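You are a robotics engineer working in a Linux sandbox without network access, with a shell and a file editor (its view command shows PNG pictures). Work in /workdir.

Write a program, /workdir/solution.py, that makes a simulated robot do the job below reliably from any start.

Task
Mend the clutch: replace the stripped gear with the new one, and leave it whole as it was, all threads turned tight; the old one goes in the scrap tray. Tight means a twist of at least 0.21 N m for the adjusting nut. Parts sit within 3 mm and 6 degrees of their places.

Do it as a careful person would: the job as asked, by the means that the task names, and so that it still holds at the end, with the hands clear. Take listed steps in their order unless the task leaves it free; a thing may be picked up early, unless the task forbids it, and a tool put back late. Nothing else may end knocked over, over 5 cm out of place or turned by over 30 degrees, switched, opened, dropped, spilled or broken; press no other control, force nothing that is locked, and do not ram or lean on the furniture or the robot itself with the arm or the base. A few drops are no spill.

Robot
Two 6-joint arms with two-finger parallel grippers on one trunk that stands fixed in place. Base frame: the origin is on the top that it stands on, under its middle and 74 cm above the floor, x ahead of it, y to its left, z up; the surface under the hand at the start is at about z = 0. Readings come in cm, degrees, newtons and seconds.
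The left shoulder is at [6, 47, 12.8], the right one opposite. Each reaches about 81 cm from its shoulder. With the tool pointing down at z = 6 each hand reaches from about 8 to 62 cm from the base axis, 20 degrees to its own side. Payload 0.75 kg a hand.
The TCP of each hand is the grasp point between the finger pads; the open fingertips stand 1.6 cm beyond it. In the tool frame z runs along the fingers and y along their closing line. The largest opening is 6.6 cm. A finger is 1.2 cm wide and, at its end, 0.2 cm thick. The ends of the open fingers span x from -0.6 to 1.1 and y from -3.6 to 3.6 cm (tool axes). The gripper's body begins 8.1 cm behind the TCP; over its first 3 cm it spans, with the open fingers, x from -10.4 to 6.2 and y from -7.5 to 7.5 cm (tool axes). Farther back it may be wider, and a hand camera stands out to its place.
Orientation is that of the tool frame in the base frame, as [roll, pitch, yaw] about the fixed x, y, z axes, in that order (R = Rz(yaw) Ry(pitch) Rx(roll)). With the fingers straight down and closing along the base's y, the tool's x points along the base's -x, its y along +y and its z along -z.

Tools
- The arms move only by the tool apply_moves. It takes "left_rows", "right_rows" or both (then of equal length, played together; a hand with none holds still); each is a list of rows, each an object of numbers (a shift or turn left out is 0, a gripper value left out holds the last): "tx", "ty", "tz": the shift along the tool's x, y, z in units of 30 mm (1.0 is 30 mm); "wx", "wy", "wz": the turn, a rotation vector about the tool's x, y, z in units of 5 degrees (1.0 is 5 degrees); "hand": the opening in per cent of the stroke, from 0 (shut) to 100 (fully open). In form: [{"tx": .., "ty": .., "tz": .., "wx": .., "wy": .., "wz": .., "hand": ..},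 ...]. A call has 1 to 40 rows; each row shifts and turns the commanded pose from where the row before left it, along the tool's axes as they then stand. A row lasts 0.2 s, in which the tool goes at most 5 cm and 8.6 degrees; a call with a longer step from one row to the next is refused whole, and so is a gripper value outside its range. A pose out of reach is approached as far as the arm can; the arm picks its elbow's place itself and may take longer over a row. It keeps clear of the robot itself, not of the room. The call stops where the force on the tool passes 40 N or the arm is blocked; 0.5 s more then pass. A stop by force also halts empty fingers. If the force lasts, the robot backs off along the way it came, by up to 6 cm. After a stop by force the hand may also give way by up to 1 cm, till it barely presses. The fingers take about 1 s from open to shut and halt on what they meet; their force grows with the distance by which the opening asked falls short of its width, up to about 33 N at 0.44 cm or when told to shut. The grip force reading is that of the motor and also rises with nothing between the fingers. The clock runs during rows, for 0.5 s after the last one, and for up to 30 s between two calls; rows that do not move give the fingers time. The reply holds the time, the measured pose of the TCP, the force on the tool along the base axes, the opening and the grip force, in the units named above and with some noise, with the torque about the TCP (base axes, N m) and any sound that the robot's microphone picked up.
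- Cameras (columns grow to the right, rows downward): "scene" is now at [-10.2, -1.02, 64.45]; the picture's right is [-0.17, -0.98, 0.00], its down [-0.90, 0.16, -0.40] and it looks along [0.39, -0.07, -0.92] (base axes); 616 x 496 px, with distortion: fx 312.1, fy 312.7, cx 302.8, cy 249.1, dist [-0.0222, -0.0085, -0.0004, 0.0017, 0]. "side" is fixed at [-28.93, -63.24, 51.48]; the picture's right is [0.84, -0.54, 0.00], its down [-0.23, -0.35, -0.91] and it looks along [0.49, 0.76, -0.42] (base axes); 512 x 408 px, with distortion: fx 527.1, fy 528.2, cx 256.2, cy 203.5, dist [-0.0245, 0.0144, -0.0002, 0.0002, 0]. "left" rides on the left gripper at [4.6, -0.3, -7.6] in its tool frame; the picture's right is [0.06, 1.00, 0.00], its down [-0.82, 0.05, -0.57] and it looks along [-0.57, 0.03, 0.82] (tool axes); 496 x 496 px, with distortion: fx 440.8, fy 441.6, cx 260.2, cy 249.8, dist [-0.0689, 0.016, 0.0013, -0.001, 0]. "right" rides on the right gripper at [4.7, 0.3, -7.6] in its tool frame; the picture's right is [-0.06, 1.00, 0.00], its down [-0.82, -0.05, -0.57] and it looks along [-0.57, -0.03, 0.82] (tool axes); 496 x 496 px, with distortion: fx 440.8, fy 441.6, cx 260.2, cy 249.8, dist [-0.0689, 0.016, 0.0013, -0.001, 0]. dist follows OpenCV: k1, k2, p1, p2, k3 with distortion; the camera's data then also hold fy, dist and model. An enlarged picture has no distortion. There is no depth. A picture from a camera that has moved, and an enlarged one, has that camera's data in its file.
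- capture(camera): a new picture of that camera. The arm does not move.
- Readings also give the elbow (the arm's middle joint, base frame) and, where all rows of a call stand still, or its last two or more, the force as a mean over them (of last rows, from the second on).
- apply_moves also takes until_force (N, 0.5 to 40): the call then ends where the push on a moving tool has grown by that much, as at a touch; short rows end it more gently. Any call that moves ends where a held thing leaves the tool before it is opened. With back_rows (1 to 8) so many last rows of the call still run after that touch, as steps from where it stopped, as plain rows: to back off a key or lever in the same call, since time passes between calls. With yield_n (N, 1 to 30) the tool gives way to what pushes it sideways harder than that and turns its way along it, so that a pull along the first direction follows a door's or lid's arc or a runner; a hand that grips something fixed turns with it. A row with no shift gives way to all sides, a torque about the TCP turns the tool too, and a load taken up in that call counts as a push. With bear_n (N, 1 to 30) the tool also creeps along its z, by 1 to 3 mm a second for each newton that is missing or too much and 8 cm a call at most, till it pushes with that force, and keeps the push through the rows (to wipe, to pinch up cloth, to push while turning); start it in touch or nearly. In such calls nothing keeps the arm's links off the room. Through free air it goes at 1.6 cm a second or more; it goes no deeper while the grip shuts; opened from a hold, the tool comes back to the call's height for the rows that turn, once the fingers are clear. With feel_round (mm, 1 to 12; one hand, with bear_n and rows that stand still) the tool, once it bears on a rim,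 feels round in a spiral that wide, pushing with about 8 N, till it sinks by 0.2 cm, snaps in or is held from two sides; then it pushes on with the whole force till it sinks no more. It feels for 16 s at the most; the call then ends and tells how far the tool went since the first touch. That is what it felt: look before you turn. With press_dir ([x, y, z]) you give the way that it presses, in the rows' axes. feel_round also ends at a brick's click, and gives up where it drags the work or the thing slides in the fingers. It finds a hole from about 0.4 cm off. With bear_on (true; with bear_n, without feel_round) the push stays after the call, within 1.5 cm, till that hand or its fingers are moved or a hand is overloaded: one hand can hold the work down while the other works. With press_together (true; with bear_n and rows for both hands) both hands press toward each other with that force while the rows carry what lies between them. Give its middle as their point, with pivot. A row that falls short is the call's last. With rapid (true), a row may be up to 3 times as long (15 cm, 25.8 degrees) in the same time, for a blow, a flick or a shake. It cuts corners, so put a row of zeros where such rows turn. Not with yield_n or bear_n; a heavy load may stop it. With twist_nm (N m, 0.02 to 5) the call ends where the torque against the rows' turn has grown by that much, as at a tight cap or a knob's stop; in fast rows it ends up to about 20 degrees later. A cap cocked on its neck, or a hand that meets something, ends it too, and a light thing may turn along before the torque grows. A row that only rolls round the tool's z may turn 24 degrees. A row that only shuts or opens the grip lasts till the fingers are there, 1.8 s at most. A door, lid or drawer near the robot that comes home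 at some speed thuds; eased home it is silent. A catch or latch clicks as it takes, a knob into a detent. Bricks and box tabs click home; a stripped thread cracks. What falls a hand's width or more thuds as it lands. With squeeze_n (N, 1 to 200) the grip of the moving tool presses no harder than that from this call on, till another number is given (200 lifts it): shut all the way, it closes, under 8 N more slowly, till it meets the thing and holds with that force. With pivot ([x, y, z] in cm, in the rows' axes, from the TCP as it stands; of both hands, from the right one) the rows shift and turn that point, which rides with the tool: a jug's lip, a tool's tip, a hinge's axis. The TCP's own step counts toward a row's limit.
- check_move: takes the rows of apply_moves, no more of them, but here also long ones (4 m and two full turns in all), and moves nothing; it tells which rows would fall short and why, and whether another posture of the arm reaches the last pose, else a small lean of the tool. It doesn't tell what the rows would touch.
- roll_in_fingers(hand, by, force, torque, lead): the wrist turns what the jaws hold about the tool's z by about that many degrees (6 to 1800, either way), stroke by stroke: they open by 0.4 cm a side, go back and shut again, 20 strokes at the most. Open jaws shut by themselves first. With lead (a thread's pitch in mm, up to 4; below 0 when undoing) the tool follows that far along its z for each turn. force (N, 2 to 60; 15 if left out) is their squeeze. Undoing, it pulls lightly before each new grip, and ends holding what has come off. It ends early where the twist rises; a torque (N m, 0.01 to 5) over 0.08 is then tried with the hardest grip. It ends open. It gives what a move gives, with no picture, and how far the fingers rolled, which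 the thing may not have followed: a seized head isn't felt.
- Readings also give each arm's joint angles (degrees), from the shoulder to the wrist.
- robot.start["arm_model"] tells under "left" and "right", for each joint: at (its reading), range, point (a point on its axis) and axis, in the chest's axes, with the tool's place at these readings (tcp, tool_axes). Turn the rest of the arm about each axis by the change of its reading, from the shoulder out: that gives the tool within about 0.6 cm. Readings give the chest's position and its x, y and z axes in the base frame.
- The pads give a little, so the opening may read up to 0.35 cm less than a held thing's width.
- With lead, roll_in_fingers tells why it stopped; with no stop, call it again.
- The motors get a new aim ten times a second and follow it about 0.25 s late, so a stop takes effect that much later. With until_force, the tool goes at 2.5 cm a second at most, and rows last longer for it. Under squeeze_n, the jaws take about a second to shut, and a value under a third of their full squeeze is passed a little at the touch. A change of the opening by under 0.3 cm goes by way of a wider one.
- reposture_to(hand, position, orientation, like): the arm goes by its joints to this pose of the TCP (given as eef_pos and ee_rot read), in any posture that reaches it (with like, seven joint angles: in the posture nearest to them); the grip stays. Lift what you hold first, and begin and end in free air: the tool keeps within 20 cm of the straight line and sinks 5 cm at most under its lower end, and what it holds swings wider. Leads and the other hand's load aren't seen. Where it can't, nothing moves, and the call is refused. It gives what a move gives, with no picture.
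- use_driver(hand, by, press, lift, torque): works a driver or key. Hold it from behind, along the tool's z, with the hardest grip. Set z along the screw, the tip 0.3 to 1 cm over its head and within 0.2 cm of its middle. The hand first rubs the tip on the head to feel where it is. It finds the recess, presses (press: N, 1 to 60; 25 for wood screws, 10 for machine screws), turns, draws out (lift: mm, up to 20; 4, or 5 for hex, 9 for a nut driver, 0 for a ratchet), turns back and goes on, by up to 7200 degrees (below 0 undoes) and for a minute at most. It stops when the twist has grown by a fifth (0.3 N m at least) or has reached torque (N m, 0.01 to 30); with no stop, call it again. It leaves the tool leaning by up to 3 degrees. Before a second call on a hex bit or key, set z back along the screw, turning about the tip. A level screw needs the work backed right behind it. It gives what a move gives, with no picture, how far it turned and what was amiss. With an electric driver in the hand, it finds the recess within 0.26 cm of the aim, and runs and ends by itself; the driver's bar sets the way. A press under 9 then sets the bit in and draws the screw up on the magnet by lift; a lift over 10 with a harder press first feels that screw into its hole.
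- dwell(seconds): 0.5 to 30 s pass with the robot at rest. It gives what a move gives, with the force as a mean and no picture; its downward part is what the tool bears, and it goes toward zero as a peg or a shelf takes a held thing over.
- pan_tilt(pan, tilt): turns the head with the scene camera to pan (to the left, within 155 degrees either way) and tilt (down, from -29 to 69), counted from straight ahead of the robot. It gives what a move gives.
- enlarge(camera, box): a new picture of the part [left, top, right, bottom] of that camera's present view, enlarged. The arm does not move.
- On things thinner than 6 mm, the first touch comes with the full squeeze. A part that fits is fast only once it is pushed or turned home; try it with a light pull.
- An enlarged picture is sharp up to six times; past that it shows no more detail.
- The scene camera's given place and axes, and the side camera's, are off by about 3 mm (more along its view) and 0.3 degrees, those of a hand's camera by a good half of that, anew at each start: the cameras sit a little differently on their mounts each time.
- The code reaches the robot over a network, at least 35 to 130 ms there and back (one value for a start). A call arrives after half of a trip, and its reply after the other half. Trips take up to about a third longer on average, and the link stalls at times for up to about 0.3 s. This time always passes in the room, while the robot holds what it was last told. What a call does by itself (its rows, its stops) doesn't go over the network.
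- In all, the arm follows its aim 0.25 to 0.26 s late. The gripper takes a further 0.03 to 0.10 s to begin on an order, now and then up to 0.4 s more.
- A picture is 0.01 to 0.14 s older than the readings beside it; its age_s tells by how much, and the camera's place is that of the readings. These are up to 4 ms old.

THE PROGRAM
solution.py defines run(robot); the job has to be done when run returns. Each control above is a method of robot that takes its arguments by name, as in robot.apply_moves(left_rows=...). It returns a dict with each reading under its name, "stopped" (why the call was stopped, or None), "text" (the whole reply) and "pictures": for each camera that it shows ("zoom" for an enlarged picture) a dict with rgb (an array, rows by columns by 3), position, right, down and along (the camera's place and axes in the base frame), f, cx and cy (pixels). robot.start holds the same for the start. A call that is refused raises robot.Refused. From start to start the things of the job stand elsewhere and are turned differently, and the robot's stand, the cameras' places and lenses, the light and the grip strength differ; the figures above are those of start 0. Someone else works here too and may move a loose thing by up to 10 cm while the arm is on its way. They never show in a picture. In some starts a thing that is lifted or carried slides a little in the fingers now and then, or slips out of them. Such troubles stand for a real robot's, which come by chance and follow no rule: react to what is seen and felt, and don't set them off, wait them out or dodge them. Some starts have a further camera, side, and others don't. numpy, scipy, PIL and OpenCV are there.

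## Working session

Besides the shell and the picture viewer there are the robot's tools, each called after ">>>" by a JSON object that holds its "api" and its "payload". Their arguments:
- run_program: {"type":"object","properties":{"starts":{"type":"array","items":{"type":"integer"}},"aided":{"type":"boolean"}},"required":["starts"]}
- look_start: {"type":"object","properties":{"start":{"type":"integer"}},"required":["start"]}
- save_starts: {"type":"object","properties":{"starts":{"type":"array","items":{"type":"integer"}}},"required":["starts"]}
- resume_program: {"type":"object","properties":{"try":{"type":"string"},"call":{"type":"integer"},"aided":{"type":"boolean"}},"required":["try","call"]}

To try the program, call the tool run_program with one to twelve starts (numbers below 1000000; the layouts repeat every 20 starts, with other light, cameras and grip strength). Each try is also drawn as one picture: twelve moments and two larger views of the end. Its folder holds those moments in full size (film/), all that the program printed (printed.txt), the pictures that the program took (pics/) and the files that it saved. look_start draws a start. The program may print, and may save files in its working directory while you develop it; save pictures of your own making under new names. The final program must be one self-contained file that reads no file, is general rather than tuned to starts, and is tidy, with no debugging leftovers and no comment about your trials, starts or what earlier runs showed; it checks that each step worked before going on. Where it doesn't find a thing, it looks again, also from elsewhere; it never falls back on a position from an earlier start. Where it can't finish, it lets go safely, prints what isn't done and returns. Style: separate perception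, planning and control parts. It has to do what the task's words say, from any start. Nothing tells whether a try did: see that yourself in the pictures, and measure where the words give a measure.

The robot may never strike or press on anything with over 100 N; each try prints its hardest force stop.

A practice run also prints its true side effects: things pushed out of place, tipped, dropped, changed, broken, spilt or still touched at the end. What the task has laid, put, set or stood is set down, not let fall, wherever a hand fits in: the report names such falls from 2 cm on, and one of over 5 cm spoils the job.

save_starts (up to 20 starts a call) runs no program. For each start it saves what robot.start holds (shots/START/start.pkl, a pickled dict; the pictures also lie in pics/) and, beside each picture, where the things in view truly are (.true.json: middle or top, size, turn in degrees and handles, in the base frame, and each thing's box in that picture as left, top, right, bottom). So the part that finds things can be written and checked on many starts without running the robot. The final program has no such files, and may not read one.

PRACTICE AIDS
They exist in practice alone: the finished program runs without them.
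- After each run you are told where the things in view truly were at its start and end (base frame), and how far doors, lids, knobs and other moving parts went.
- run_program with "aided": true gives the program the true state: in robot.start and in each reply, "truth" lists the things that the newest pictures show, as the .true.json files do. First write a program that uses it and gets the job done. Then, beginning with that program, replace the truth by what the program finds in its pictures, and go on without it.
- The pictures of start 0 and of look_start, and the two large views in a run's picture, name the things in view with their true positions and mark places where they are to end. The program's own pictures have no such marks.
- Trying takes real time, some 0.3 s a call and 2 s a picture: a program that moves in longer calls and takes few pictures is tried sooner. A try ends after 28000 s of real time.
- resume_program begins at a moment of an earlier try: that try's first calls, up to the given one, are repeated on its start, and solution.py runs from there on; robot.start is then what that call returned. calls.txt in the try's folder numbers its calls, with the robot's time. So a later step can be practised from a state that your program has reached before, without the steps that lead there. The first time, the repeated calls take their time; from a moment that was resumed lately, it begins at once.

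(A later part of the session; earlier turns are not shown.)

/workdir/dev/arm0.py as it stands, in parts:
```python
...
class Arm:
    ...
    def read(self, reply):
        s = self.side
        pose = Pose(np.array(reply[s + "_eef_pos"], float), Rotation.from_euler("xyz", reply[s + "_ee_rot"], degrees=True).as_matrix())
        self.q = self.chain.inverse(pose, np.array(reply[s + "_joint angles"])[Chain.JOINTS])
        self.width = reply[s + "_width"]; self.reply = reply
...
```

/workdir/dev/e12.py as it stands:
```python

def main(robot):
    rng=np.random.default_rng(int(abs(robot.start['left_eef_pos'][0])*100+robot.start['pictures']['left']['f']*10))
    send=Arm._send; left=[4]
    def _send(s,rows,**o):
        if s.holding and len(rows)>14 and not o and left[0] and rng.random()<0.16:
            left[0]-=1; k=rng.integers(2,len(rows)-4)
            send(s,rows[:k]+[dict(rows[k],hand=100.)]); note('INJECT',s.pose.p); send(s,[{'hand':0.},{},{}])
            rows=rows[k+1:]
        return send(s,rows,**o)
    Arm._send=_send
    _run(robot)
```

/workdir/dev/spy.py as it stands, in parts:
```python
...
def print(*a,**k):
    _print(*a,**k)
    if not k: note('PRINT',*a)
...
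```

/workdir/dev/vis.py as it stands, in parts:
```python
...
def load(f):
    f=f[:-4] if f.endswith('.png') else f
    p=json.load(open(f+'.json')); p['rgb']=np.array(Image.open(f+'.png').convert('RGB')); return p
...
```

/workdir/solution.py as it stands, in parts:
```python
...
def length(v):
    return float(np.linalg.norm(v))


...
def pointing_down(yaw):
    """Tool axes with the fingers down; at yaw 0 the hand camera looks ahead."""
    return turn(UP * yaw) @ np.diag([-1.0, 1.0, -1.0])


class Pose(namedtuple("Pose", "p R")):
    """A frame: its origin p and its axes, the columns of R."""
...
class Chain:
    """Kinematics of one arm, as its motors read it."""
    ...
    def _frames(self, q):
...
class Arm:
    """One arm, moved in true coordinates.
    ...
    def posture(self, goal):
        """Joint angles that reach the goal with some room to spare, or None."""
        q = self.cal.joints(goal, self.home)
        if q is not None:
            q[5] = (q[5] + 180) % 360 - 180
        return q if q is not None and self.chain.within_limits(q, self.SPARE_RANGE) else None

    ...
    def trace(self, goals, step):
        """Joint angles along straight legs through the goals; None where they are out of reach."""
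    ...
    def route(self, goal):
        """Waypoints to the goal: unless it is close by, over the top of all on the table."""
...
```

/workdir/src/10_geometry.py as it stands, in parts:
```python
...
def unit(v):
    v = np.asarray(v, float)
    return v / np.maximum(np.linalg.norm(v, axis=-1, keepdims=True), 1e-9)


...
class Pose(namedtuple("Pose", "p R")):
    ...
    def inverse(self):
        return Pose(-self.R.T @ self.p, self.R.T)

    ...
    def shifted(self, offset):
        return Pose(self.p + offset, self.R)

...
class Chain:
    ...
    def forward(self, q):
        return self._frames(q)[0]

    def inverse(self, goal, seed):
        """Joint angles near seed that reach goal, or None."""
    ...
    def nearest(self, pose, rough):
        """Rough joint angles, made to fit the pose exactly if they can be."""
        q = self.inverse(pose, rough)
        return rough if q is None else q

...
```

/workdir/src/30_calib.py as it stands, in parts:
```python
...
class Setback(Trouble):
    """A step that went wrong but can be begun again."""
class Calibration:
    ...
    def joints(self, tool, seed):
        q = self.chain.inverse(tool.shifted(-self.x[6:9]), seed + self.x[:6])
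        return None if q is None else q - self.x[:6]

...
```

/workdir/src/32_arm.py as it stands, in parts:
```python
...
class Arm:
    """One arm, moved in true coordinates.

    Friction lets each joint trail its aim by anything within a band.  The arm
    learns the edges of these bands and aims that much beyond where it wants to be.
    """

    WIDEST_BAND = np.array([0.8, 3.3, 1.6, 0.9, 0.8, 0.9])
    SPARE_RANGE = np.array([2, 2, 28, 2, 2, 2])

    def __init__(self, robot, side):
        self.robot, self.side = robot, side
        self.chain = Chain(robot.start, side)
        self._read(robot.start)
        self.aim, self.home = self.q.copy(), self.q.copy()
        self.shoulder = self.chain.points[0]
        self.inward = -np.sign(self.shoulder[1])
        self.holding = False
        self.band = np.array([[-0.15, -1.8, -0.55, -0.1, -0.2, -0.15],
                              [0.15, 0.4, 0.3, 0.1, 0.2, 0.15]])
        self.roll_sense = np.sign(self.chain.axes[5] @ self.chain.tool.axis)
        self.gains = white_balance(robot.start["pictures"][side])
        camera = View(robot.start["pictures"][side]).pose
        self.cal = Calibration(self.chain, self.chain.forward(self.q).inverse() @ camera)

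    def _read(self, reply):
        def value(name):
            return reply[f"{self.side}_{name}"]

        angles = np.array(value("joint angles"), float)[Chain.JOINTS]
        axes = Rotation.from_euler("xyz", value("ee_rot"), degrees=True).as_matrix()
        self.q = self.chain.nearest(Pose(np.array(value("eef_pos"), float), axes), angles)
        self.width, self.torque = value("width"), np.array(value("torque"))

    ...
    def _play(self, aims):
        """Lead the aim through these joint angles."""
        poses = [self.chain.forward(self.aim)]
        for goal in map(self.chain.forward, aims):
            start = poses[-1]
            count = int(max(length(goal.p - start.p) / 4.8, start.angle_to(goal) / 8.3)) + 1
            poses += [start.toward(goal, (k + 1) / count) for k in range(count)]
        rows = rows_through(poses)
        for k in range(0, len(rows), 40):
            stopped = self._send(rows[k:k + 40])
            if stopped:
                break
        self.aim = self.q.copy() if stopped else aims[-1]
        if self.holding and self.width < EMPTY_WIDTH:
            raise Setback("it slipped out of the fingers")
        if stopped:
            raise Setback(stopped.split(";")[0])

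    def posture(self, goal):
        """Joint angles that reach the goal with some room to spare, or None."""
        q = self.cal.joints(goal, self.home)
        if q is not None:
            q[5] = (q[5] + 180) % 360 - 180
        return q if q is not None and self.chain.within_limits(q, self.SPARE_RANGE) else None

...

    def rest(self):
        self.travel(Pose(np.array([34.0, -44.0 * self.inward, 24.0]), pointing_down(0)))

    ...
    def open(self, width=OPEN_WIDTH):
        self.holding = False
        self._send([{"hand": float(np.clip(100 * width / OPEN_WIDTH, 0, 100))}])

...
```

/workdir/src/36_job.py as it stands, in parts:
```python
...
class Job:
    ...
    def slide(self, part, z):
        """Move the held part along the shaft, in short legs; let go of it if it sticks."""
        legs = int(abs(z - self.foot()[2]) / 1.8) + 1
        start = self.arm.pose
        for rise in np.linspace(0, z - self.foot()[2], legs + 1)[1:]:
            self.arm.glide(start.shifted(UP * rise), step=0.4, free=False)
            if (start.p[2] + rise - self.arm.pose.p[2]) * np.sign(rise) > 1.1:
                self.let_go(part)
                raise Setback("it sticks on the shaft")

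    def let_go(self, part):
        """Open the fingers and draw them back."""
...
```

```bash
cd /workdir && cat > dev/s1.py <<'E'
import pickle,glob,numpy as np
rows=[]
for f in glob.glob('shots/*/start.pkl'):
    n=int(f.split('/')[1]); s=pickle.load(open(f,'rb'))
    rows.append((n%20,n,s['left_eef_pos'],s['left_ee_rot'],s['left_joint angles'],s['right_eef_pos'],s['right_ee_rot'],s['right_joint angles']))
rows.sort()
for r in rows:
    print(r[0],r[1],np.round(r[2]).astype(int),np.round(r[3]).astype(int),np.round(r[4]).astype(int),'|',np.round(r[5]).astype(int),np.round(r[6]).astype(int),np.round(r[7]).astype(int))
print(s['arm_model']['right']['range'])
E
python dev/s1.py
```

```text
0 0 [29 20 31] [180   0 180] [ 49   1   0  73   0 106  49] | [29 -3 25] [-179    0 -180] [ 63  36   0  32   0 114  62]
0 900 [30 19 29] [180   0 180] [ 49   3   0  74   0 104  49] | [35 -7 25] [-179    0 -180] [ 54  32   0  38   0 111  54]
0 920 [35 23 26] [180   0 180] [40  3  0 81  0 97 39] | [35 -6 25] [-179    0 -180] [ 55  40   0  24   0 117  55]
0 940 [30 19 26] [180   0 180] [50  2  0 82  0 96 49] | [28 -6 29] [-179    0 -180] [ 61  27   0  39   0 115  61]
1 1 [34  9 25] [180   0 180] [ 53  27   0  46   0 108  53] | [ 31 -17  26] [-179    0 -180] [50  6  0 77  0 98 50]
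1 901 [34 10 25] [180   0 180] [ 53  25   0  50   0 106  53] | [ 35 -23  26] [-180    0 -180] [40  4  0 80  0 97 39]
1 921 [33 12 25] [180   0 180] [ 52  19   0  60   0 102  52] | [ 32 -15  28] [-179    0 -180] [ 51  12   0  64   0 105  51]
1 941 [34  9 25] [180   0 180] [ 53  25   0  49   0 106  53] | [ 32 -16  25] [-179    0 -180] [50 10  0 72  0 99 50]
2 2 [30 29 35] [ 180    0 -180] [ 37  -6   0  74   0 113  37] | [29 -4 25] [-179    0 -180] [ 62  33   0  37   0 111  62]
2 202 [33 25 26] [ 180    0 -180] [39 -1  0 86  0 96 38] | [29 -2 25] [-179    0 -180] [ 63  46   0  11   0 123  63]
2 902 [31 28 31] [ 180    0 -180] [ 37  -6   0  80   0 106  37] | [29 -2 25] [-179    0 -180] [ 63  46   0  11   0 123  63]
2 922 [30 29 32] [ 180    0 -180] [ 36  -9   0  82   0 108  36] | [ 30 -47  33] [-180    0 -180] [  0 -19   0  91   0 109   0]
2 942 [28 22 32] [180   0 180] [ 49  -2   0  75   0 107  49] | [29 -4 28] [-179    0 -180] [ 62  36   0  24   0 120  62]
3 3 [35  7 25] [179   0 180] [ 54  35   0  33   0 113  54] | [ 29 -20  29] [-180    0 -180] [ 49   0   0  79   0 102  49]
3 903 [35  7 25] [179   0 180] [ 54  34   0  34   0 113  54] | [ 36 -29  26] [-180    0 -180] [31 -1  0 86  0 96 31]
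3 923 [28  8 30] [179   0 180] [ 61  22   0  45   0 113  60] | [ 30 -19  26] [-180    0 -180] [49  2  0 82  0 96 49]
3 943 [35  6 25] [179   0 180] [ 55  37   0  29   0 115  54] | [ 31 -17  30] [-180    0 -180] [ 50   9   0  66   0 106  50]
4 4 [31 17 30] [180   0 180] [ 50   8   0  65   0 107  50] | [28 -9 30] [-180    0 -180] [ 60  20   0  48   0 112  60]
4 904 [32 15 26] [ 180    0 -180] [51 11  0 70  0 99 51] | [ 33 -12  25] [-179    0 -180] [ 52  18   0  61   0 102  52]
4 924 [30 19 31] [180   0 180] [ 50   5   0  68   0 108  49] | [34 -8 25] [-179    0 -180] [ 54  28   0  44   0 108  54]
4 944 [31 17 26] [180   0 180] [50  8  0 74  0 98 50] | [35 -8 25] [-179    0 -180] [ 54  31   0  40   0 110  54]
5 5 [30 19 26] [ 180    0 -180] [50  3  0 82  0 96 49] | [ 33 -14  25] [-180   -1 -180] [ 51  14   0  66   0 100  51]
5 905 [31 16 26] [180   0 180] [50  9  0 74  0 98 50] | [ 33 -12  27] [-179   -1 -180] [ 52  19   0  55   0 107  52]
5 925 [30 19 26] [180   0 180] [50  3  0 81  0 96 50] | [34 -9 25] [-179   -1 -180] [ 54  28   0  44   0 108  54]
5 945 [31 18 26] [180   0 180] [50  5  0 78  0 97 50] | [ 34 -10  25] [-179   -1 -180] [ 53  25   0  50   0 106  53]
6 6 [31 32 35] [ 180    0 -180] [ 30  -7   0  74   0 114  30] | [ 30 -47  33] [-180    0 -180] [  0 -19   0  91   0 109   0]
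6 906 [31 28 29] [ 180    0 -180] [ 37  -8   0  87   0 102  37] | [29 -4 25] [-179    0 -180] [ 62  31   0  40   0 110  62]
6 926 [32 27 26] [180   0 180] [38 -6  0 92  0 95 37] | [29 -4 25] [-179    0 -180] [ 62  32   0  37   0 111  62]
6 946 [42 42 26] [ 180   -1 -180] [ 8  2  0 83  0 96  8] | [29 -2 25] [-179    0 -180] [ 63  40   0  24   0 117  63]
7 7 [30 18 26] [180   0 180] [50  4  0 80  0 97 50] | [34 -9 25] [-179    0 -180] [ 54  28   0  45   0 108  53]
7 907 [30 18 29] [180   0 180] [ 50   6   0  70   0 105  50] | [ 33 -13  25] [-179    0 -180] [ 52  17   0  62   0 102  52]
7 927 [32 16 29] [180   0 180] [ 50  12   0  62   0 107  50] | [28 -8 28] [-179    0  180] [ 61  22   0  49   0 110  61]
7 947 [31 17 28] [ 179    0 -180] [ 50   9   0  70   0 102  50] | [ 34 -10  25] [-179    0  180] [ 53  24   0  50   0 106  53]
8 8 [30 19 28] [ 180    0 -180] [ 50   3   0  76   0 101  50] | [ 34 -11  26] [-180    0 -180] [ 52  20   0  57   0 103  52]
8 908 [30 19 26] [180   0 180] [49  2  0 82  0 96 49] | [ 33 -12  25] [-180    0 -180] [ 52  20   0  58   0 103  52]
8 928 [32 15 28] [179   0 180] [ 51  12   0  65   0 104  51] | [ 34 -10  25] [-180    0 -180] [ 53  24   0  52   0 105  53]
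8 948 [33 14 25] [179   0 180] [ 51  14   0  67   0 100  51] | [34 -8 25] [-180    0 -180] [ 54  28   0  44   0 108  54]
9 9 [31 28 33] [180   0 180] [ 37  -5   0  77   0 109  37] | [ 30 -47  33] [ 180    0 -180] [  0 -19   0  91   0 109   0]
9 909 [30 29 33] [ 180    0 -180] [ 37  -7   0  78   0 109  37] | [ 30 -47  33] [-180    0 -180] [  0 -19   0  91   0 109   0]
9 929 [30 29 30] [180   0 180] [ 37  -9   0  86   0 103  37] | [29 -4 25] [-179    0 -180] [ 62  32   0  39   0 110  62]
9 949 [35 39 26] [180   0 180] [ 16 -11   0  96   0  95  16] | [29 -3 25] [-179    0  180] [ 62  36   0  32   0 114  62]
10 10 [34  9 25] [179   0 180] [ 54  28   0  45   0 108  53] | [ 30 -18  26] [-180    0 -180] [50  4  0 80  0 97 50]
10 910 [34 10 25] [179   0 180] [ 53  24   0  52   0 105  53] | [ 31 -17  30] [-180    0  180] [ 50   9   0  64   0 108  50]
10 930 [29  4 25] [179   0 180] [ 62  31   0  40   0 110  62] | [ 33 -26  29] [-180    0 -180] [ 38  -2   0  81   0 102  38]
10 950 [34  9 25] [179   0 180] [ 53  27   0  47   0 107  53] | [ 33 -26  26] [-180    0 -180] [38 -3  0 89  0 95 38]
11 11 [29 20 28] [180   0 180] [ 49   1   0  80   0 100  49] | [ 34 -10  25] [-179    0 -180] [ 53  25   0  50   0 106  53]
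11 911 [31 17 28] [ 180    0 -180] [ 50   8   0  70   0 102  50] | [34 -9 25] [-179    0 -180] [ 53  25   0  49   0 106  53]
11 931 [30 19 29] [ 180    0 -180] [ 49   3   0  74   0 103  49] | [29 -5 28] [-179    0 -180] [ 62  33   0  29   0 118  62]
11 951 [34 24 26] [180   0 180] [39  1  0 83  0 96 39] | [35 -6 25] [-179    0 -180] [ 55  38   0  28   0 115  55]
12 12 [30 18 25] [180   0 180] [50  4  0 80  0 97 50] | [ 34 -10  25] [-179    0 -180] [ 53  24   0  51   0 106  53]
12 912 [31 18 26] [ 180    0 -180] [50  5  0 79  0 97 50] | [29 -4 25] [-179    0 -180] [ 62  31   0  41   0 110  62]
12 932 [34 24 26] [180  -1 180] [39  0  0 84  0 96 39] | [ 34 -10  25] [-179    0 -180] [ 53  24   0  52   0 105  53]
12 952 [31 17 26] [180   0 180] [50  6  0 78  0 97 50] | [ 34 -11  25] [-179    0 -180] [ 52  21   0  56   0 104  52]
13 13 [29  4 28] [ 179    0 -180] [ 62  42   0  13   0 126  62] | [ 38 -33  29] [-180    0  180] [ 23  -1   0  80   0 102  23]
13 913 [29  3 25] [ 179    0 -180] [ 63  35   0  32   0 113  62] | [ 36 -31  26] [-180    0 -180] [27 -3  0 88  0 95 27]
13 933 [34  8 25] [179   0 180] [ 54  29   0  44   0 108  54] | [ 41 -34  26] [-180    0 -180] [20  4  0 80  0 97 20]
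13 953 [29  3 25] [ 179    0 -180] [ 63  37   0  30   0 114  63] | [ 28 -21  31] [-180    0 -180] [ 49  -2   0  76   0 107  49]
14 14 [35 23 26] [ 180    0 -180] [40  4  0 80  0 97 40] | [29 -4 25] [-179    0 -180] [ 62  32   0  38   0 111  62]
14 914 [31 18 29] [179   0 180] [ 50   7   0  70   0 104  50] | [ 34 -10  25] [-179    0 -180] [ 53  25   0  50   0 106  53]
14 934 [31 17 25] [179   0 180] [50  8  0 75  0 98 50] | [35 -7 25] [-179    0 -180] [ 54  32   0  38   0 111  54]
14 954 [30 18 26] [179   0 180] [50  4  0 80  0 97 50] | [35 -7 25] [-179    0 -180] [ 54  35   0  32   0 113  54]
15 15 [34 25 26] [180   0 180] [39  0  0 85  0 96 38] | [35 -7 25] [-179    0 -180] [ 54  34   0  35   0 112  54]
15 915 [31 17 26] [180   0 180] [50  7  0 76  0 98 50] | [ 34 -11  25] [-179    0 -180] [ 52  22   0  55   0 104  52]
15 935 [32 16 26] [ 180    0 -180] [50  9  0 73  0 98 50] | [ 27 -10  28] [-180    0 -180] [ 60  16   0  57   0 107  60]
15 955 [29 20 28] [180   0 180] [ 49   0   0  80   0 101  49] | [ 34 -11  25] [-180    0 -180] [ 52  22   0  55   0 104  52]
16 16 [34 10 25] [179   0 180] [ 53  25   0  50   0 106  53] | [ 30 -19  26] [-180    0 -180] [50  3  0 81  0 96 50]
16 916 [33 13 25] [180   0 180] [ 52  16   0  63   0 101  51] | [ 31 -18  26] [-180    0 -180] [50  5  0 79  0 97 50]
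16 936 [33 12 25] [179   0 180] [ 52  20   0  58   0 103  52] | [ 31 -18  26] [-180    0 -180] [50  6  0 78  0 97 50]
16 956 [33 14 25] [ 179    0 -180] [ 51  15   0  65   0 101  51] | [ 32 -15  25] [-180    0 -180] [51 11  0 71  0 99 50]
17 17 [32 26 26] [180   0 180] [38 -4  0 90  0 95 38] | [29 -2 25] [-179    0 -180] [ 63  40   0  23   0 118  63]
17 917 [37 38 26] [180   0 180] [16 -7  0 92  0 95 16] | [29 -3 25] [-179    0 -180] [ 62  35   0  32   0 113  62]
17 937 [31 29 31] [ 180    0 -180] [ 37  -8   0  82   0 106  37] | [35 -6 25] [-179    0 -180] [ 55  40   0  23   0 118  55]
17 957 [38 30 26] [180   0 180] [28  0  0 84  0 96 28] | [29 -4 28] [-180    0 -180] [ 62  35   0  28   0 118  62]
18 18 [40 31 25] [ 180   -1 -180] [25  4  0 80  0 97 25] | [35 -7 25] [-179    0 -180] [ 54  35   0  34   0 113  54]
18 918 [38 37 26] [ 180    0 -180] [17 -4  0 90  0 95 17] | [35 -5 26] [-180    0 -180] [ 55  44   0  16   0 120  55]
18 938 [41 39 26] [180  -1 180] [14  0  0 85  0 96 14] | [29 -3 25] [-179    0 -180] [ 63  37   0  29   0 115  63]
18 958 [30 29 29] [180   0 180] [ 36 -10   0  88   0 102  36] | [29 -3 25] [-179    0  180] [ 63  36   0  30   0 114  63]
19 19 [35 35 26] [180   0 180] [22 -8  0 93  0 95 22] | [ 30 -47  33] [-180    0  180] [  0 -19   0  91   0 109   0]
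19 919 [36 36 26] [ 180   -1 -180] [20 -6  0 92  0 95 20] | [ 30 -47  33] [-180    0  180] [  0 -19   0  91   0 109   0]
19 939 [30 30 30] [ 180    0 -180] [ 36 -11   0  88   0 104  36] | [ 30 -47  33] [-180    0  180] [  0 -19   0  91   0 109   0]
19 959 [32 31 26] [ 180    0 -180] [32 -9  0 94  0 95 32] | [29 -2 25] [-179    0 -180] [ 63  40   0  25   0 117  63]
[[-175.0, 175.0], [-104.0, 70.0], [0.0, 0.0], [2.0, 178.0], [-175.0, 175.0], [-105.0, 126.0], [-175.0, 175.0]]
```

View /workdir/runs/040_start202/pics/000_side.png

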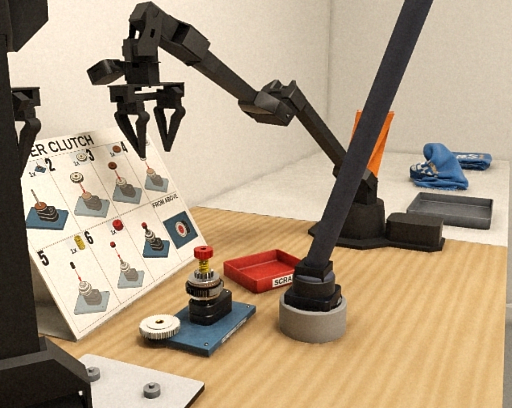

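```bash
cd /workdir && cat dev/fake.py | head -60; cat > dev/s2.py <<'E'
import pickle,glob,numpy as np,sys
sys.path.insert(0,'.')
from solution import *
np.set_printoptions(precision=1,suppress=True,linewidth=160)
class R: pass
for n in (202,902,13,918,2):
    r=R(); r.start=pickle.load(open(f'shots/{n}/start.pkl','rb'))
    for side in ('left','right'):
        a=Arm(r,side)
        goal=Pose(np.array([34.0, -44.0 * a.inward, 24.0]), pointing_down(0))
        print(n,side,'read',np.array(r.start[side+'_joint angles'])[Chain.JOINTS],'q',a.q,'rest',a.posture(goal))
        p=a.trace(a.route(goal),2.2)
        print('   len',len(p),'none',sum(q is None for q in p))
        if n==202 and side=='right':
            for q in p: print('     ',q)
E
python dev/s2.py
```

```text
exec(open('dev/ld.py').read())
class Fake:
    def __init__(s,n): s.start=pickle.load(open(f'shots/{n}/start.pkl','rb'))
    def check_move(s,**k): return dict(text='')
def layout(n):
    T={}
    for f in glob.glob(f'shots/{n}/pics/*.true.json'):
        J=json.load(open(f))
        for t in J if isinstance(J,list) else J['things']:
            if 'centre' in t: T[t['name']]=t
    P=lambda k,o=90:upright(np.array(T[k]['centre'])*[1,1,0],T[k]['yaw']+o) if k in T else upright([18,-20,0])
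    site=Site(upright(P('adjusting nut').p),P('scrap tray'),P('peg board'),P('clutch leaflet')@upright([-6.6,0,0]))
    site.record(NEW_GEAR,upright(np.array(T['new gear']['centre'])-.7*UP)); r=Fake(n)
    return site,Arm(r,'left'),Arm(r,'right')
202 left read [38.6 -1.  85.9 -0.1 95.7 38.5] q [38.6 -1.  86.  -0.1 95.7 38.5] rest [  6.1 -14.6 103.4   0.   91.2   6.1]
   len 18 none 0
202 right read [ 63.2  46.3  11.4   0.  123.   63. ] q [ 63.2  46.3  11.4   0.  123.   63. ] rest [  6.1 -14.6 103.4   0.   91.2   6. ]
   len 28 none 0
      [ 63.2  34.4  34.   -0.  108.3  63. ]
      [ 62.8  32.3  37.7   0.  106.7  62.6]
      [ 61.8  28.2  44.9   0.1 104.   61.6]
      [ 60.3  23.4  52.8   0.2 101.2  60.1]
      [58.7 19.3 59.4  0.2 99.1 58.5]
      [56.9 15.6 65.   0.3 97.6 56.8]
      [55.1 12.3 69.9  0.3 96.3 54.9]
      [53.1  9.2 74.3  0.3 95.4 52.9]
      [50.9  6.3 78.3  0.3 94.7 50.8]
      [48.6  3.6 81.8  0.2 94.2 48.5]
      [46.2  1.1 85.1  0.2 93.8 46. ]
      [44.6 -0.3 86.8  0.1 93.7 44.5]
      [43.8 -1.  87.7  0.1 93.6 43.7]
      [43.5 -1.2 88.   0.1 93.6 43.4]
      [42.7 -1.9 88.9  0.1 93.4 42.6]
      [40.6 -3.6 90.9  0.  93.1 40.5]
      [37.5 -5.8 93.4  0.  92.6 37.4]
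      [34.2 -7.8 95.7  0.  92.3 34.1]
      [30.7 -9.5 97.7 -0.  92.1 30.6]
      [ 27.  -11.1  99.4  -0.   91.9  26.9]
      [ 23.1 -12.3 100.8  -0.   91.8  23. ]
      [ 19.  -13.4 101.9  -0.   91.6  18.9]
      [ 14.8 -14.1 102.7  -0.   91.5  14.7]
      [ 10.4 -14.5 103.2  -0.   91.4  10.4]
      [  7.8 -14.6 103.4   0.   91.3   7.8]
      [  6.5 -14.6 103.4   0.   91.3   6.5]
      [  6.1 -14.6 103.4   0.   91.2   6. ]
      [  6.1 -14.6 103.4   0.   91.2   6. ]
902 left read [ 37.1  -5.9  80.1   0.  106.4  37. ] q [ 37.1  -5.9  80.   -0.1 106.5  37. ] rest [  6.1 -14.6 103.4   0.   91.3   6.1]
   len 18 none 0
902 right read [ 63.2  46.2  11.4   0.  123.   63.1] q [ 63.2  45.4  13.2   0.  122.1  63.1] rest [  6.1 -14.6 103.4   0.   91.3   6.1]
   len 28 none 0
13 left read [ 62.2  42.1  13.1   0.  125.7  62.1] q [ 62.2  41.1  15.1   0.  124.7  62.1] rest [  6.1 -14.6 103.5   0.   91.2   6.1]
   len 28 none 0
13 right read [ 23.   -0.8  79.8  -0.1 101.5  22.8] q [ 23.   -0.8  79.9  -0.1 101.5  22.9] rest [  6.1 -14.7 103.4   0.   91.3   6.1]
   len 14 none 0
918 left read [17.  -4.1 89.6 -0.1 95.2 16.9] q [17.  -4.2 89.6 -0.1 95.2 17. ] rest [  6.1 -14.7 103.4   0.   91.3   6.1]
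   len 12 none 0
918 right read [ 55.1  43.5  16.2   0.  120.5  55. ] q [ 55.1  43.2  17.    0.  120.1  54.9] rest [  6.1 -14.6 103.4   0.   91.3   6. ]
   len 26 none 0
2 left read [ 36.7  -6.2  74.   -0.1 112.8  36.6] q [ 36.7  -6.3  74.1  -0.  112.7  36.7] rest [  6.1 -14.6 103.4   0.   91.2   6.1]
   len 18 none 0
2 right read [ 62.3  32.6  37.    0.  111.2  62.1] q [ 62.3  32.6  37.1  -0.  111.1  62.2] rest [  6.1 -14.6 103.4   0.   91.3   6.1]
   len 28 none 0
```

```bash
cd /workdir && cp solution.py /tmp/final_040.py && cat > dev/e18.py <<'E'


def run(robot):
    np.set_printoptions(precision=1, suppress=True, linewidth=160)
    print(robot.start["text"])
    arm = Arm.__new__(Arm)
    for like in ([6, -15, 0, 103, 0, 91, 6],):
        r = robot.reposture_to(hand="right", position=[34, -44, 24], orientation=[180, 0, 180], like=like)
        print(r["text"])
    r = robot.apply_moves(right_rows=[{}] * 3)
    print(r["text"])
    r = robot.apply_moves(right_rows=[{"tz": -0.5}] * 2)
    print(r["right_eef_pos"], r["right_joint angles"])
    r = robot.apply_moves(right_rows=[{"tz": 0.5}] * 2)
    print(r["right_eef_pos"], r["right_joint angles"])
E
cat src/*.py dev/e18.py > solution.py; cat > dev/s3.py <<'E'
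import pickle,numpy as np,sys
sys.path.insert(0,'.')
from solution import *
s=pickle.load(open('shots/202/start.pkl','rb')); c=Chain(s,'right')
for e in range(2,40,2):
    _,ax,pts=c._frames(np.array([0,0,e,0,90,0.]))
    print(e, round(length(pts[4]-pts[1]),3))
E
python dev/s3.py
```

```text
2 60.391
4 60.467
6 60.524
8 60.563
10 60.584
12 60.586
14 60.57
16 60.535
18 60.482
20 60.41
22 60.32
24 60.212
26 60.085
28 59.94
30 59.777
32 59.595
34 59.396
36 59.178
38 58.942
```

>>> {"api": "resume_program", "payload": {"try": "040_start202", "call": 2}}

```text
start 202: the program ran to its end; ended at 17 s after 4 calls; force stops 1, the hardest at 40 N; side effects: none; picture: runs/042_start202/film.png
truly, at the start (base frame, cm): new gear middle [18.4, 13.0, 2.1], turned -120.0 degrees; friction disc middle [14.5, 7.0, 7.6], turned -90.0 degrees; pressure plate middle [14.5, 7.0, 8.5], turned -90.0 degrees; clutch spring middle [14.5, 7.0, 10.1], turned -90.0 degrees; adjusting nut middle [14.5, 7.0, 11.8], turned -90.0 degrees; stripped gear middle [14.5, 7.0, 6.7], turned -90.0 degrees; scrap tray top [14.1, -14.8, 0.4], turned -120.0 degrees; clutch leaflet middle [39.5, -1.2, 13.3], turned -86.0 degrees; gearbox stand middle [14.5, 7.0, 6.1], turned -90.0 degrees; peg board middle [14.9, 29.9, 1.1], turned -87.0 degrees; scrap tray middle [14.1, -14.8, 1.4], turned -120.0 degrees
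truly, at the end (base frame, cm): new gear middle [18.4, 13.0, 2.1], turned -120.0 degrees; friction disc middle [14.5, 7.0, 7.6], turned -90.0 degrees; pressure plate middle [14.5, 7.0, 8.5], turned -90.0 degrees; clutch spring middle [14.5, 7.0, 10.1], turned -90.0 degrees; adjusting nut middle [14.5, 7.0, 11.8], turned -90.0 degrees; stripped gear middle [14.5, 7.0, 6.7], turned -90.0 degrees; scrap tray top [14.1, -14.8, 0.4], turned -120.0 degrees; clutch leaflet middle [39.5, -1.2, 13.3], turned -86.0 degrees; peg board middle [14.9, 29.9, 1.1], turned -87.0 degrees; scrap tray middle [14.1, -14.8, 1.4], turned -120.0 degrees; gearbox stand middle [14.5, 7.0, 6.1], turned -90.0 degrees
.0, 5.9]
left_elbow: [3.69, 47.2, 43.31]
right_eef_pos: [39.79, -9.41, 27.49]
right_ee_rot: [177.5, 1.6, 179.8]
right_ft_force: [6.3, 6.6, 5.0]
right_torque: [0.19, -0.17, 0.0]
right_width: 6.61
right_finger_force: 0.1
right_joint angles: [47.9, 47.9, 0.0, 2.8, 0.6, 126.3, 48.4]
right_elbow: [23.6, -27.49, 28.51]
right joints allow a turn about the tool's z of: [120.0, -220.0]
chest position: [0.0, 0.01, 12.81]
chest axes: [[1.0, 0.0, 0.0], [0.0, 1.0, 0.0], [0.0, 0.0, 1.0]]
head pan, tilt: [-7.1, 68.0]
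stops so far: 1
stopped in row 31 (right hand): the arm was blocked; the commanded pose is now the measured one
clock: 14.1
left_eef_pos: [33.89, 44.03, 24.33]
left_ee_rot: [-179.3, 1.0, -179.8]
left_ft_force: [0.7, 0.6, 0.3]
left_torque: [0.02, 0.11, -0.01]
left_width: 6.61
left_finger_force: 0.1
left_joint angles: [5.7, -15.6, 0.0, 103.6, 0.6, 90.9, 5.9]
left_elbow: [3.69, 47.2, 43.31]
right_eef_pos: [43.25, -17.84, 28.94]
right_ee_rot: [179.0, -1.2, -174.4]
right_ft_force: [-7.1, -4.7, -4.5]
right_torque: [0.05, -0.14, -0.01]
right_width: 6.61
right_finger_force: 0.1
right_joint angles: [37.4, 31.6, 0.0, 31.2, 1.7, 117.7, 32.6]
right_elbow: [22.52, -34.41, 35.21]
chest position: [0.0, 0.01, 12.81]
chest axes: [[1.0, 0.0, 0.0], [0.0, 1.0, 0.0], [0.0, 0.0, 1.0]]
head pan, tilt: [-7.1, 68.0]
stops so far: 2, the hardest at 40 N
stopped (right hand): the force on the tool passed its limit at 40 N (the readings are from after the stop); the commanded pose is now the measured one
clock: 15.3
left_eef_pos: [33.88, 44.03, 24.33]
left_ee_rot: [-179.3, 1.0, -179.8]
left_ft_force: [0.6, -0.1, 0.1]
left_mean force: [1.26, -0.03, 0.99]
left_torque: [-0.03, 0.11, -0.01]
left_width: 6.61
left_finger_force: 0.0
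left_joint angles: [5.7, -15.6, 0.0, 103.6, 0.6, 90.9, 5.9]
left_elbow: [3.69, 47.2, 43.31]
right_eef_pos: [43.23, -17.77, 28.86]
right_ee_rot: [179.1, -1.4, -174.3]
right_ft_force: [-6.9, -4.5, -4.8]
right_mean force: [-6.55, -5.31, -4.77]
right_torque: [0.06, -0.15, -0.01]
right_width: 6.61
right_finger_force: 0.1
right_joint angles: [37.5, 31.8, 0.0, 31.2, 1.7, 117.7, 32.6]
right_elbow: [22.48, -34.3, 35.2]
right joints allow a turn about the tool's z of: [140.0, -200.0]
chest position: [0.0, 0.01, 12.81]
chest axes: [[1.0, 0.0, 0.0], [0.0, 1.0, 0.0], [0.0, 0.0, 1.0]]
head pan, tilt: [-7.1, 68.0]
stops so far: 2, the hardest at 40 N
[43.17, -17.79, 30.31] [37.5, 38.0, 0.0, 16.3, 1.9, 126.5, 32.8]
[43.11, -17.33, 26.19] [38.0, 30.0, 0.0, 39.8, 1.7, 112.5, 32.9]
```

```bash
cd /workdir; cat dev/ed.py; cat > /tmp/p.py <<'E'
exec(open('dev/ed.py').read())
f='src/32_arm.py'
s=open(f).read()
def rep(a,b):
    global s
    assert s.count(a)==1,(a,s.count(a))
    s=s.replace(a,b)
rep('''    SPARE_RANGE = np.array([2, 2, 28, 2, 2, 2])
''','''    SPARE_RANGE = np.array([2, 2, 28, 2, 2, 2])
    WELL_BENT = np.array([45.0, 0.0, 85.0, 0.0, 95.0, 45.0])
    NEARLY_STRAIGHT = 22.0
''')
rep('''        self.aim, self.home = self.q.copy(), self.q.copy()
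''','''        self.aim = self.q.copy()
''')
rep('''self.chain.forward(self.q).inverse() @ camera)''','''self.read_pose.inverse() @ camera)''')
rep('''        self.q = self.chain.nearest(Pose(np.array(value("eef_pos"), float), axes), angles)
''','''        self.read_pose = Pose(np.array(value("eef_pos"), float), axes)
        self.q = self.chain.nearest(self.read_pose, angles)
''')
rep('''self.cal.joints(goal, self.home)''','''self.cal.joints(goal, self.WELL_BENT)''')
rep('''    def rest(self):
''','''    def flex(self):
        """Bend a nearly straight elbow by its joints, since rows might bend it the wrong way."""
        if self.q[2] > self.NEARLY_STRAIGHT:
            return
        drawn_in = self.read_pose.shifted(3 * unit((self.shoulder - self.read_pose.p) * [1, 1, 0]))
        bent = self.q + (45 - self.q[2]) * np.array([0, -0.5, 1, 0, -0.5, 0])
        q = self.chain.nearest(drawn_in, bent)
        goal = self.chain.forward(q)
        reply = self.robot.reposture_to(
            hand=self.side, position=goal.p.tolist(), like=np.insert(q, 2, 0).tolist(),
            orientation=Rotation.from_matrix(goal.R).as_euler("xyz", degrees=True).tolist())
        self._read(reply)
        self.aim = self.q.copy() if reply["stopped"] else q
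        if self.q[2] <= self.NEARLY_STRAIGHT:
            raise Setback(f"the {self.side} elbow does not bend")

    def rest(self):
        self.flex()
''')
open(f,'w').write(s)
f='src/36_job.py'
s=open(f).read()
rep('''                self.let_go(part)

    def persist''','''                self.let_go(part)
            arm.flex()

    def persist''')
open(f,'w').write(s)
E
python /tmp/p.py; grep -n "\.home" src/*.py dev/spy.py dev/e12.py dev/f10.py; sh mk.sh; cat dev/spy.py | head -80
```

```text
def sub(f,*pairs):
    f='/workdir/'+f; s=open(f).read()
    for a,b in zip(pairs[::2],pairs[1::2]):
        assert a in s,(f,a); s=s.replace(a,b)
    open(f,'w').write(s)
def cut(f,a,b,new):
    f='/workdir/'+f; s=open(f).read(); i=s.index(a); j=s.index(b,i+1) if b else len(s)
    open(f,'w').write(s[:i]+new+s[j:])
dev/f10.py:18:                arm.q=arm.home.copy(); t=plan_look(arm,site,part,p,0)

import pickle, time, traceback
np.set_printoptions(precision=2,suppress=True,linewidth=220)
def note(*a):
    with open('log.txt','a') as f: print('%4d %5.0f'%(SP.n,SP.clock),*a,file=f)
class Spy:
    def __init__(s,robot): s.r=robot; s.start=robot.start; s.Refused=robot.Refused; s.n=0; s.clock=0; s.truth={}; s.pics=[]; s.fresh=set()
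    def __getattr__(s,name):
        def f(**k):
            r=getattr(s.r,name)(**k); s.n+=1
            if name=='check_move':
                if 'short' in r['text']: note('    check',r['text'][-150:-60])
                return r
            if r.get('pictures'): s.fresh={t['name'] for t in r.get('truth',[])}
            for t in r.get('truth',[]):
                if 'centre' in t: s.truth[t['name']]=t
            if 'clock' in r:
                s.clock=r['clock']
                extra=[l for l in r['text'].split('\n') if not l.startswith(('left_','right_','chest','head','clock','left joints','right joints'))]
                if extra or r['stopped']: note('   #',name,r['stopped'],[e for e in extra if str(r['stopped']) not in e])
            return r
        return f
    def tr(s,n):
        t=[v for k,v in s.truth.items() if n in k and k in s.fresh]; return t[0] if t else None
def keep(view,**k):
    if not hasattr(view,'png'): view.png=cv2.imencode('.png',view.rgb.clip(0,255).round().astype(np.uint8))[1]
    SP.pics.append(dict(n=SP.n,png=view.png,p=view.pose.p,R=view.pose.R,focal=view.focal,middle=view.middle,dist=view.dist,**k))
def wrapf(name,after):
    f=globals()[name]
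    def g(*a,**k):
        r=f(*a,**k); after(r,*a,**k); return r
    globals()[name]=g
_see_stand=see_stand
def a_part(r,view,part,guess,*a,**k):
    t=SP.tr(part.name); who=k.get('who') or traceback.extract_stack()[-3].name
    keep(view,kind='part',part=part.name,guess=tuple(guess),truth=t,who=who,got=r and tuple(r))
    note('  see',who,part.name,None if r is None else '%s lean %s moved %s'%(r.p,np.degrees(r.axis[:2]),r.p-guess.p),t and ('ERR %s tilt %s'%(r.apply([0,0,part.height/2])-t['centre'],t['tilt']) if r else 'TRUE %s tilt %s'%(t['centre'],t['tilt'])))
def a_spot(r,view,part,places,*a,**k):
    t=SP.tr(part.name); keep(view,kind='spot',part=part.name,truth=t,lo=places.min(0),hi=places.max(0))
    if len(places)>200: note('  spot',part.name,'%.2f'%r.score,r.pose and r.pose.p,t and t['centre'])
def a_stand(r,view,stand):
    t=SP.tr('stand'); keep(view,kind='stand',q=view.q,guess=tuple(stand),truth=t,got=r and tuple(r))
    if r is None or length(r.p-stand.p)>.05: note('  stand',r and (r.p,round(turn_of(r.R)[2],1)),t and (t['centre'],t['yaw'],t['tilt']))
def a_loose(r,view,part,places):
    t=SP.tr(part.name); keep(view,kind='loose',part=part.name,truth=t,places=places.astype(np.float16),got=r and tuple(r))
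    note('  loose',part.name,r and '%s axis %s'%(r.p,r.axis),t and ('ERR %s tilt %s'%(part.middle(r)-t['centre'],t['tilt']) if r else 'TRUE %s tilt %s'%(t['centre'],t['tilt'])))
wrapf('see_on_shaft',lambda r,v,p,s:a_part(r,v,p,upright(s),who='on_shaft')); wrapf('see_loose',a_loose); wrapf('see_part',a_part); wrapf('spot_part',a_spot); wrapf('see_stand',a_stand)
def wrapm(cls,name,after=None,before=None):
    f=getattr(cls,name)
    def g(s,*a,**k):
        if before: before(s,*a,**k)
        r=f(s,*a,**k)
        if after: after(s,r,*a,**k)
        return r
    setattr(cls,name,g)
def a_read(s,r,reply): s.squeeze=reply[s.side+'_finger_force']; s.force=np.array(reply[s.side+'_ft_force'])
wrapm(Arm,'_read',a_read)
def st(a,tag,*more):
    p=a.pose; note('   ',tag,p.p,'lean',np.degrees(p.axis[:2]),'q6 %.0f'%a.q[5],'F',a.force,'Tz',a.torque[2],'w',a.width,*more)
for n in ('take','park','scrap','mount','unscrew','tighten'):
    wrapm(Job,n,before=lambda s,*a,n=n,**k:note(n.upper(),a[0].name if a and hasattr(a[0],'name') else ''))
wrapm(Arm,'shut',lambda s,r,w:st(s,'shut',s.squeeze))
wrapm(Arm,'roll',lambda s,r,by,**k:st(s,'roll %d'%by))
wrapm(Arm,'glide',lambda s,r,*g,**k:st(s,'touch','miss',s.pose.p-g[-1].p) if s.holding and not k.get('free',True) or np.abs(s.force).max()>14 else None)
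def a_cal(s,r,v,m):
    note('cal',len(m),r,s.x[:12]); SP.pics.append(dict(kind='cal',q=v.q,marks=m,id=id(s),x=s.x.copy(),focal=v.focal,middle=v.middle,dist=v.dist))
wrapm(Calibration,'update',a_cal)
wrapm(Arm,'nudge',lambda s,r,d,*a,**k:st(s,'nudge',d) if not k.get('free',True) else None)
def b_settle(s,*a,**k): s.n0=SP.n
wrapm(Arm,'settle',lambda s,r,g,ac,al,point=TIP,**k:note('    settle',SP.n-s.n0,r) if SP.n-s.n0>4 else None,b_settle)
def b_follow(s,path,free): s.rec=dict(kind='move',side=s.side,n=SP.n,q0=s.q.copy(),path=np.array(path),band=s.band.copy(),free=free,who=traceback.extract_stack()[-3].name)
wrapm(Arm,'_follow',lambda s,r,*a:SP.pics.append(dict(s.rec,q1=s.q.copy(),F=s.force)),b_follow)
def anchor(s):
    if s.arm is s.right and 'gearbox stand' in SP.truth:
        t=SP.truth['gearbox stand']; s.site.stand=upright(np.array(t['centre'])*[1,1,0],t['yaw']+90)
wrapm(Arm,'wait',lambda s,r:note('    wait',s.torque[2],s.width))
wrapm(Job,'reach_nut',lambda s,r,z:note('SQUINT %.2f'%s.squint))
wrapm(Job,'wring',lambda s,r,d:note('WRING',r,d))
_print=print
def print(*a,**k):
```

>>> {"api": "save_starts", "payload": {"starts": [602,622,642,662,682,702,722,742,762,782,613,633,653,673,693,713,733,753,773,793]}}

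```text
shots/602: start.pkl, pics/000_scene.true.json, pics/000_right.true.json, pics/000_left.true.json, pics/000_side.true.json
shots/622: start.pkl, pics/000_scene.true.json, pics/000_right.true.json, pics/000_left.true.json, pics/000_side.true.json
shots/642: start.pkl, pics/000_scene.true.json, pics/000_right.true.json, pics/000_left.true.json, pics/000_side.true.json
shots/662: start.pkl, pics/000_scene.true.json, pics/000_right.true.json, pics/000_left.true.json, pics/000_side.true.json
shots/682: start.pkl, pics/000_scene.true.json, pics/000_right.true.json, pics/000_left.true.json, pics/000_side.true.json
shots/702: start.pkl, pics/000_scene.true.json, pics/000_right.true.json, pics/000_left.true.json, pics/000_side.true.json
shots/722: start.pkl, pics/000_scene.true.json, pics/000_right.true.json, pics/000_left.true.json, pics/000_side.true.json
shots/742: start.pkl, pics/000_scene.true.json, pics/000_right.true.json, pics/000_left.true.json, pics/000_side.true.json
shots/762: start.pkl, pics/000_scene.true.json, pics/000_right.true.json, pics/000_left.true.json, pics/000_side.true.json
shots/782: start.pkl, pics/000_scene.true.json, pics/000_right.true.json, pics/000_left.true.json, pics/000_side.true.json
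shots/613: start.pkl, pics/000_scene.true.json, pics/000_right.true.json, pics/000_left.true.json, pics/000_side.true.json
shots/633: start.pkl, pics/000_scene.true.json, pics/000_right.true.json, pics/000_left.true.json, pics/000_side.true.json
shots/653: start.pkl, pics/000_scene.true.json, pics/000_right.true.json, pics/000_left.true.json, pics/000_side.true.json
shots/673: start.pkl, pics/000_scene.true.json, pics/000_right.true.json, pics/000_left.true.json, pics/000_side.true.json
shots/693: start.pkl, pics/000_scene.true.json, pics/000_right.true.json, pics/000_left.true.json, pics/000_side.true.json
shots/713: start.pkl, pics/000_scene.true.json, pics/000_right.true.json, pics/000_left.true.json, pics/000_side.true.json
shots/733: start.pkl, pics/000_scene.true.json, pics/000_right.true.json, pics/000_left.true.json, pics/000_side.true.json
shots/753: start.pkl, pics/000_scene.true.json, pics/000_right.true.json, pics/000_left.true.json, pics/000_side.true.json
shots/773: start.pkl, pics/000_scene.true.json, pics/000_right.true.json, pics/000_left.true.json, pics/000_side.true.json
shots/793: start.pkl, pics/000_scene.true.json, pics/000_right.true.json, pics/000_left.true.json, pics/000_side.true.json
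```

>>> {"api": "save_starts", "payload": {"starts": [606,626,646,666,609,629,649,669,617,637,657,677,618,638,658,678,619,639,659,679]}}

```text
shots/606: start.pkl, pics/000_scene.true.json, pics/000_right.true.json, pics/000_left.true.json, pics/000_side.true.json
shots/626: start.pkl, pics/000_scene.true.json, pics/000_right.true.json, pics/000_left.true.json, pics/000_side.true.json
shots/646: start.pkl, pics/000_scene.true.json, pics/000_right.true.json, pics/000_left.true.json, pics/000_side.true.json
shots/666: start.pkl, pics/000_scene.true.json, pics/000_right.true.json, pics/000_left.true.json, pics/000_side.true.json
shots/609: start.pkl, pics/000_scene.true.json, pics/000_right.true.json, pics/000_left.true.json, pics/000_side.true.json
shots/629: start.pkl, pics/000_scene.true.json, pics/000_right.true.json, pics/000_left.true.json, pics/000_side.true.json
shots/649: start.pkl, pics/000_scene.true.json, pics/000_right.true.json, pics/000_left.true.json, pics/000_side.true.json
shots/669: start.pkl, pics/000_scene.true.json, pics/000_right.true.json, pics/000_left.true.json, pics/000_side.true.json
shots/617: start.pkl, pics/000_scene.true.json, pics/000_right.true.json, pics/000_left.true.json, pics/000_side.true.json
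shots/637: start.pkl, pics/000_scene.true.json, pics/000_right.true.json, pics/000_left.true.json, pics/000_side.true.json
shots/657: start.pkl, pics/000_scene.true.json, pics/000_right.true.json, pics/000_left.true.json, pics/000_side.true.json
shots/677: start.pkl, pics/000_scene.true.json, pics/000_right.true.json, pics/000_left.true.json, pics/000_side.true.json
shots/618: start.pkl, pics/000_scene.true.json, pics/000_right.true.json, pics/000_left.true.json, pics/000_side.true.json
shots/638: start.pkl, pics/000_scene.true.json, pics/000_right.true.json, pics/000_left.true.json, pics/000_side.true.json
shots/658: start.pkl, pics/000_scene.true.json, pics/000_right.true.json, pics/000_left.true.json, pics/000_side.true.json
shots/678: start.pkl, pics/000_scene.true.json, pics/000_right.true.json, pics/000_left.true.json, pics/000_side.true.json
shots/619: start.pkl, pics/000_scene.true.json, pics/000_right.true.json, pics/000_left.true.json, pics/000_side.true.json
shots/639: start.pkl, pics/000_scene.true.json, pics/000_right.true.json, pics/000_left.true.json, pics/000_side.true.json
shots/659: start.pkl, pics/000_scene.true.json, pics/000_right.true.json, pics/000_left.true.json, pics/000_side.true.json
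shots/679: start.pkl, pics/000_scene.true.json, pics/000_right.true.json, pics/000_left.true.json, pics/000_side.true.json
```

>>> {"api": "save_starts", "payload": {"starts": [600,620,640,603,623,643,663,610,630,650,611,631,612,614,615,616,601,604,605,607]}}

```text
shots/600: start.pkl, pics/000_scene.true.json, pics/000_right.true.json, pics/000_left.true.json, pics/000_side.true.json
shots/620: start.pkl, pics/000_scene.true.json, pics/000_right.true.json, pics/000_left.true.json, pics/000_side.true.json
shots/640: start.pkl, pics/000_scene.true.json, pics/000_right.true.json, pics/000_left.true.json, pics/000_side.true.json
shots/603: start.pkl, pics/000_scene.true.json, pics/000_right.true.json, pics/000_left.true.json, pics/000_side.true.json
shots/623: start.pkl, pics/000_scene.true.json, pics/000_right.true.json, pics/000_left.true.json, pics/000_side.true.json
shots/643: start.pkl, pics/000_scene.true.json, pics/000_right.true.json, pics/000_left.true.json, pics/000_side.true.json
shots/663: start.pkl, pics/000_scene.true.json, pics/000_right.true.json, pics/000_left.true.json, pics/000_side.true.json
shots/610: start.pkl, pics/000_scene.true.json, pics/000_right.true.json, pics/000_left.true.json, pics/000_side.true.json
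shots/630: start.pkl, pics/000_scene.true.json, pics/000_right.true.json, pics/000_left.true.json, pics/000_side.true.json
shots/650: start.pkl, pics/000_scene.true.json, pics/000_right.true.json, pics/000_left.true.json, pics/000_side.true.json
shots/611: start.pkl, pics/000_scene.true.json, pics/000_right.true.json, pics/000_left.true.json, pics/000_side.true.json
shots/631: start.pkl, pics/000_scene.true.json, pics/000_right.true.json, pics/000_left.true.json, pics/000_side.true.json
shots/612: start.pkl, pics/000_scene.true.json, pics/000_right.true.json, pics/000_left.true.json, pics/000_side.true.json
shots/614: start.pkl, pics/000_scene.true.json, pics/000_right.true.json, pics/000_left.true.json, pics/000_side.true.json
shots/615: start.pkl, pics/000_scene.true.json, pics/000_right.true.json, pics/000_left.true.json, pics/000_side.true.json
shots/616: start.pkl, pics/000_scene.true.json, pics/000_right.true.json, pics/000_left.true.json, pics/000_side.true.json
shots/601: start.pkl, pics/000_scene.true.json, pics/000_right.true.json, pics/000_left.true.json, pics/000_side.true.json
shots/604: start.pkl, pics/000_scene.true.json, pics/000_right.true.json, pics/000_left.true.json, pics/000_side.true.json
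shots/605: start.pkl, pics/000_scene.true.json, pics/000_right.true.json, pics/000_left.true.json, pics/000_side.true.json
shots/607: start.pkl, pics/000_scene.true.json, pics/000_right.true.json, pics/000_left.true.json, pics/000_side.true.json
```

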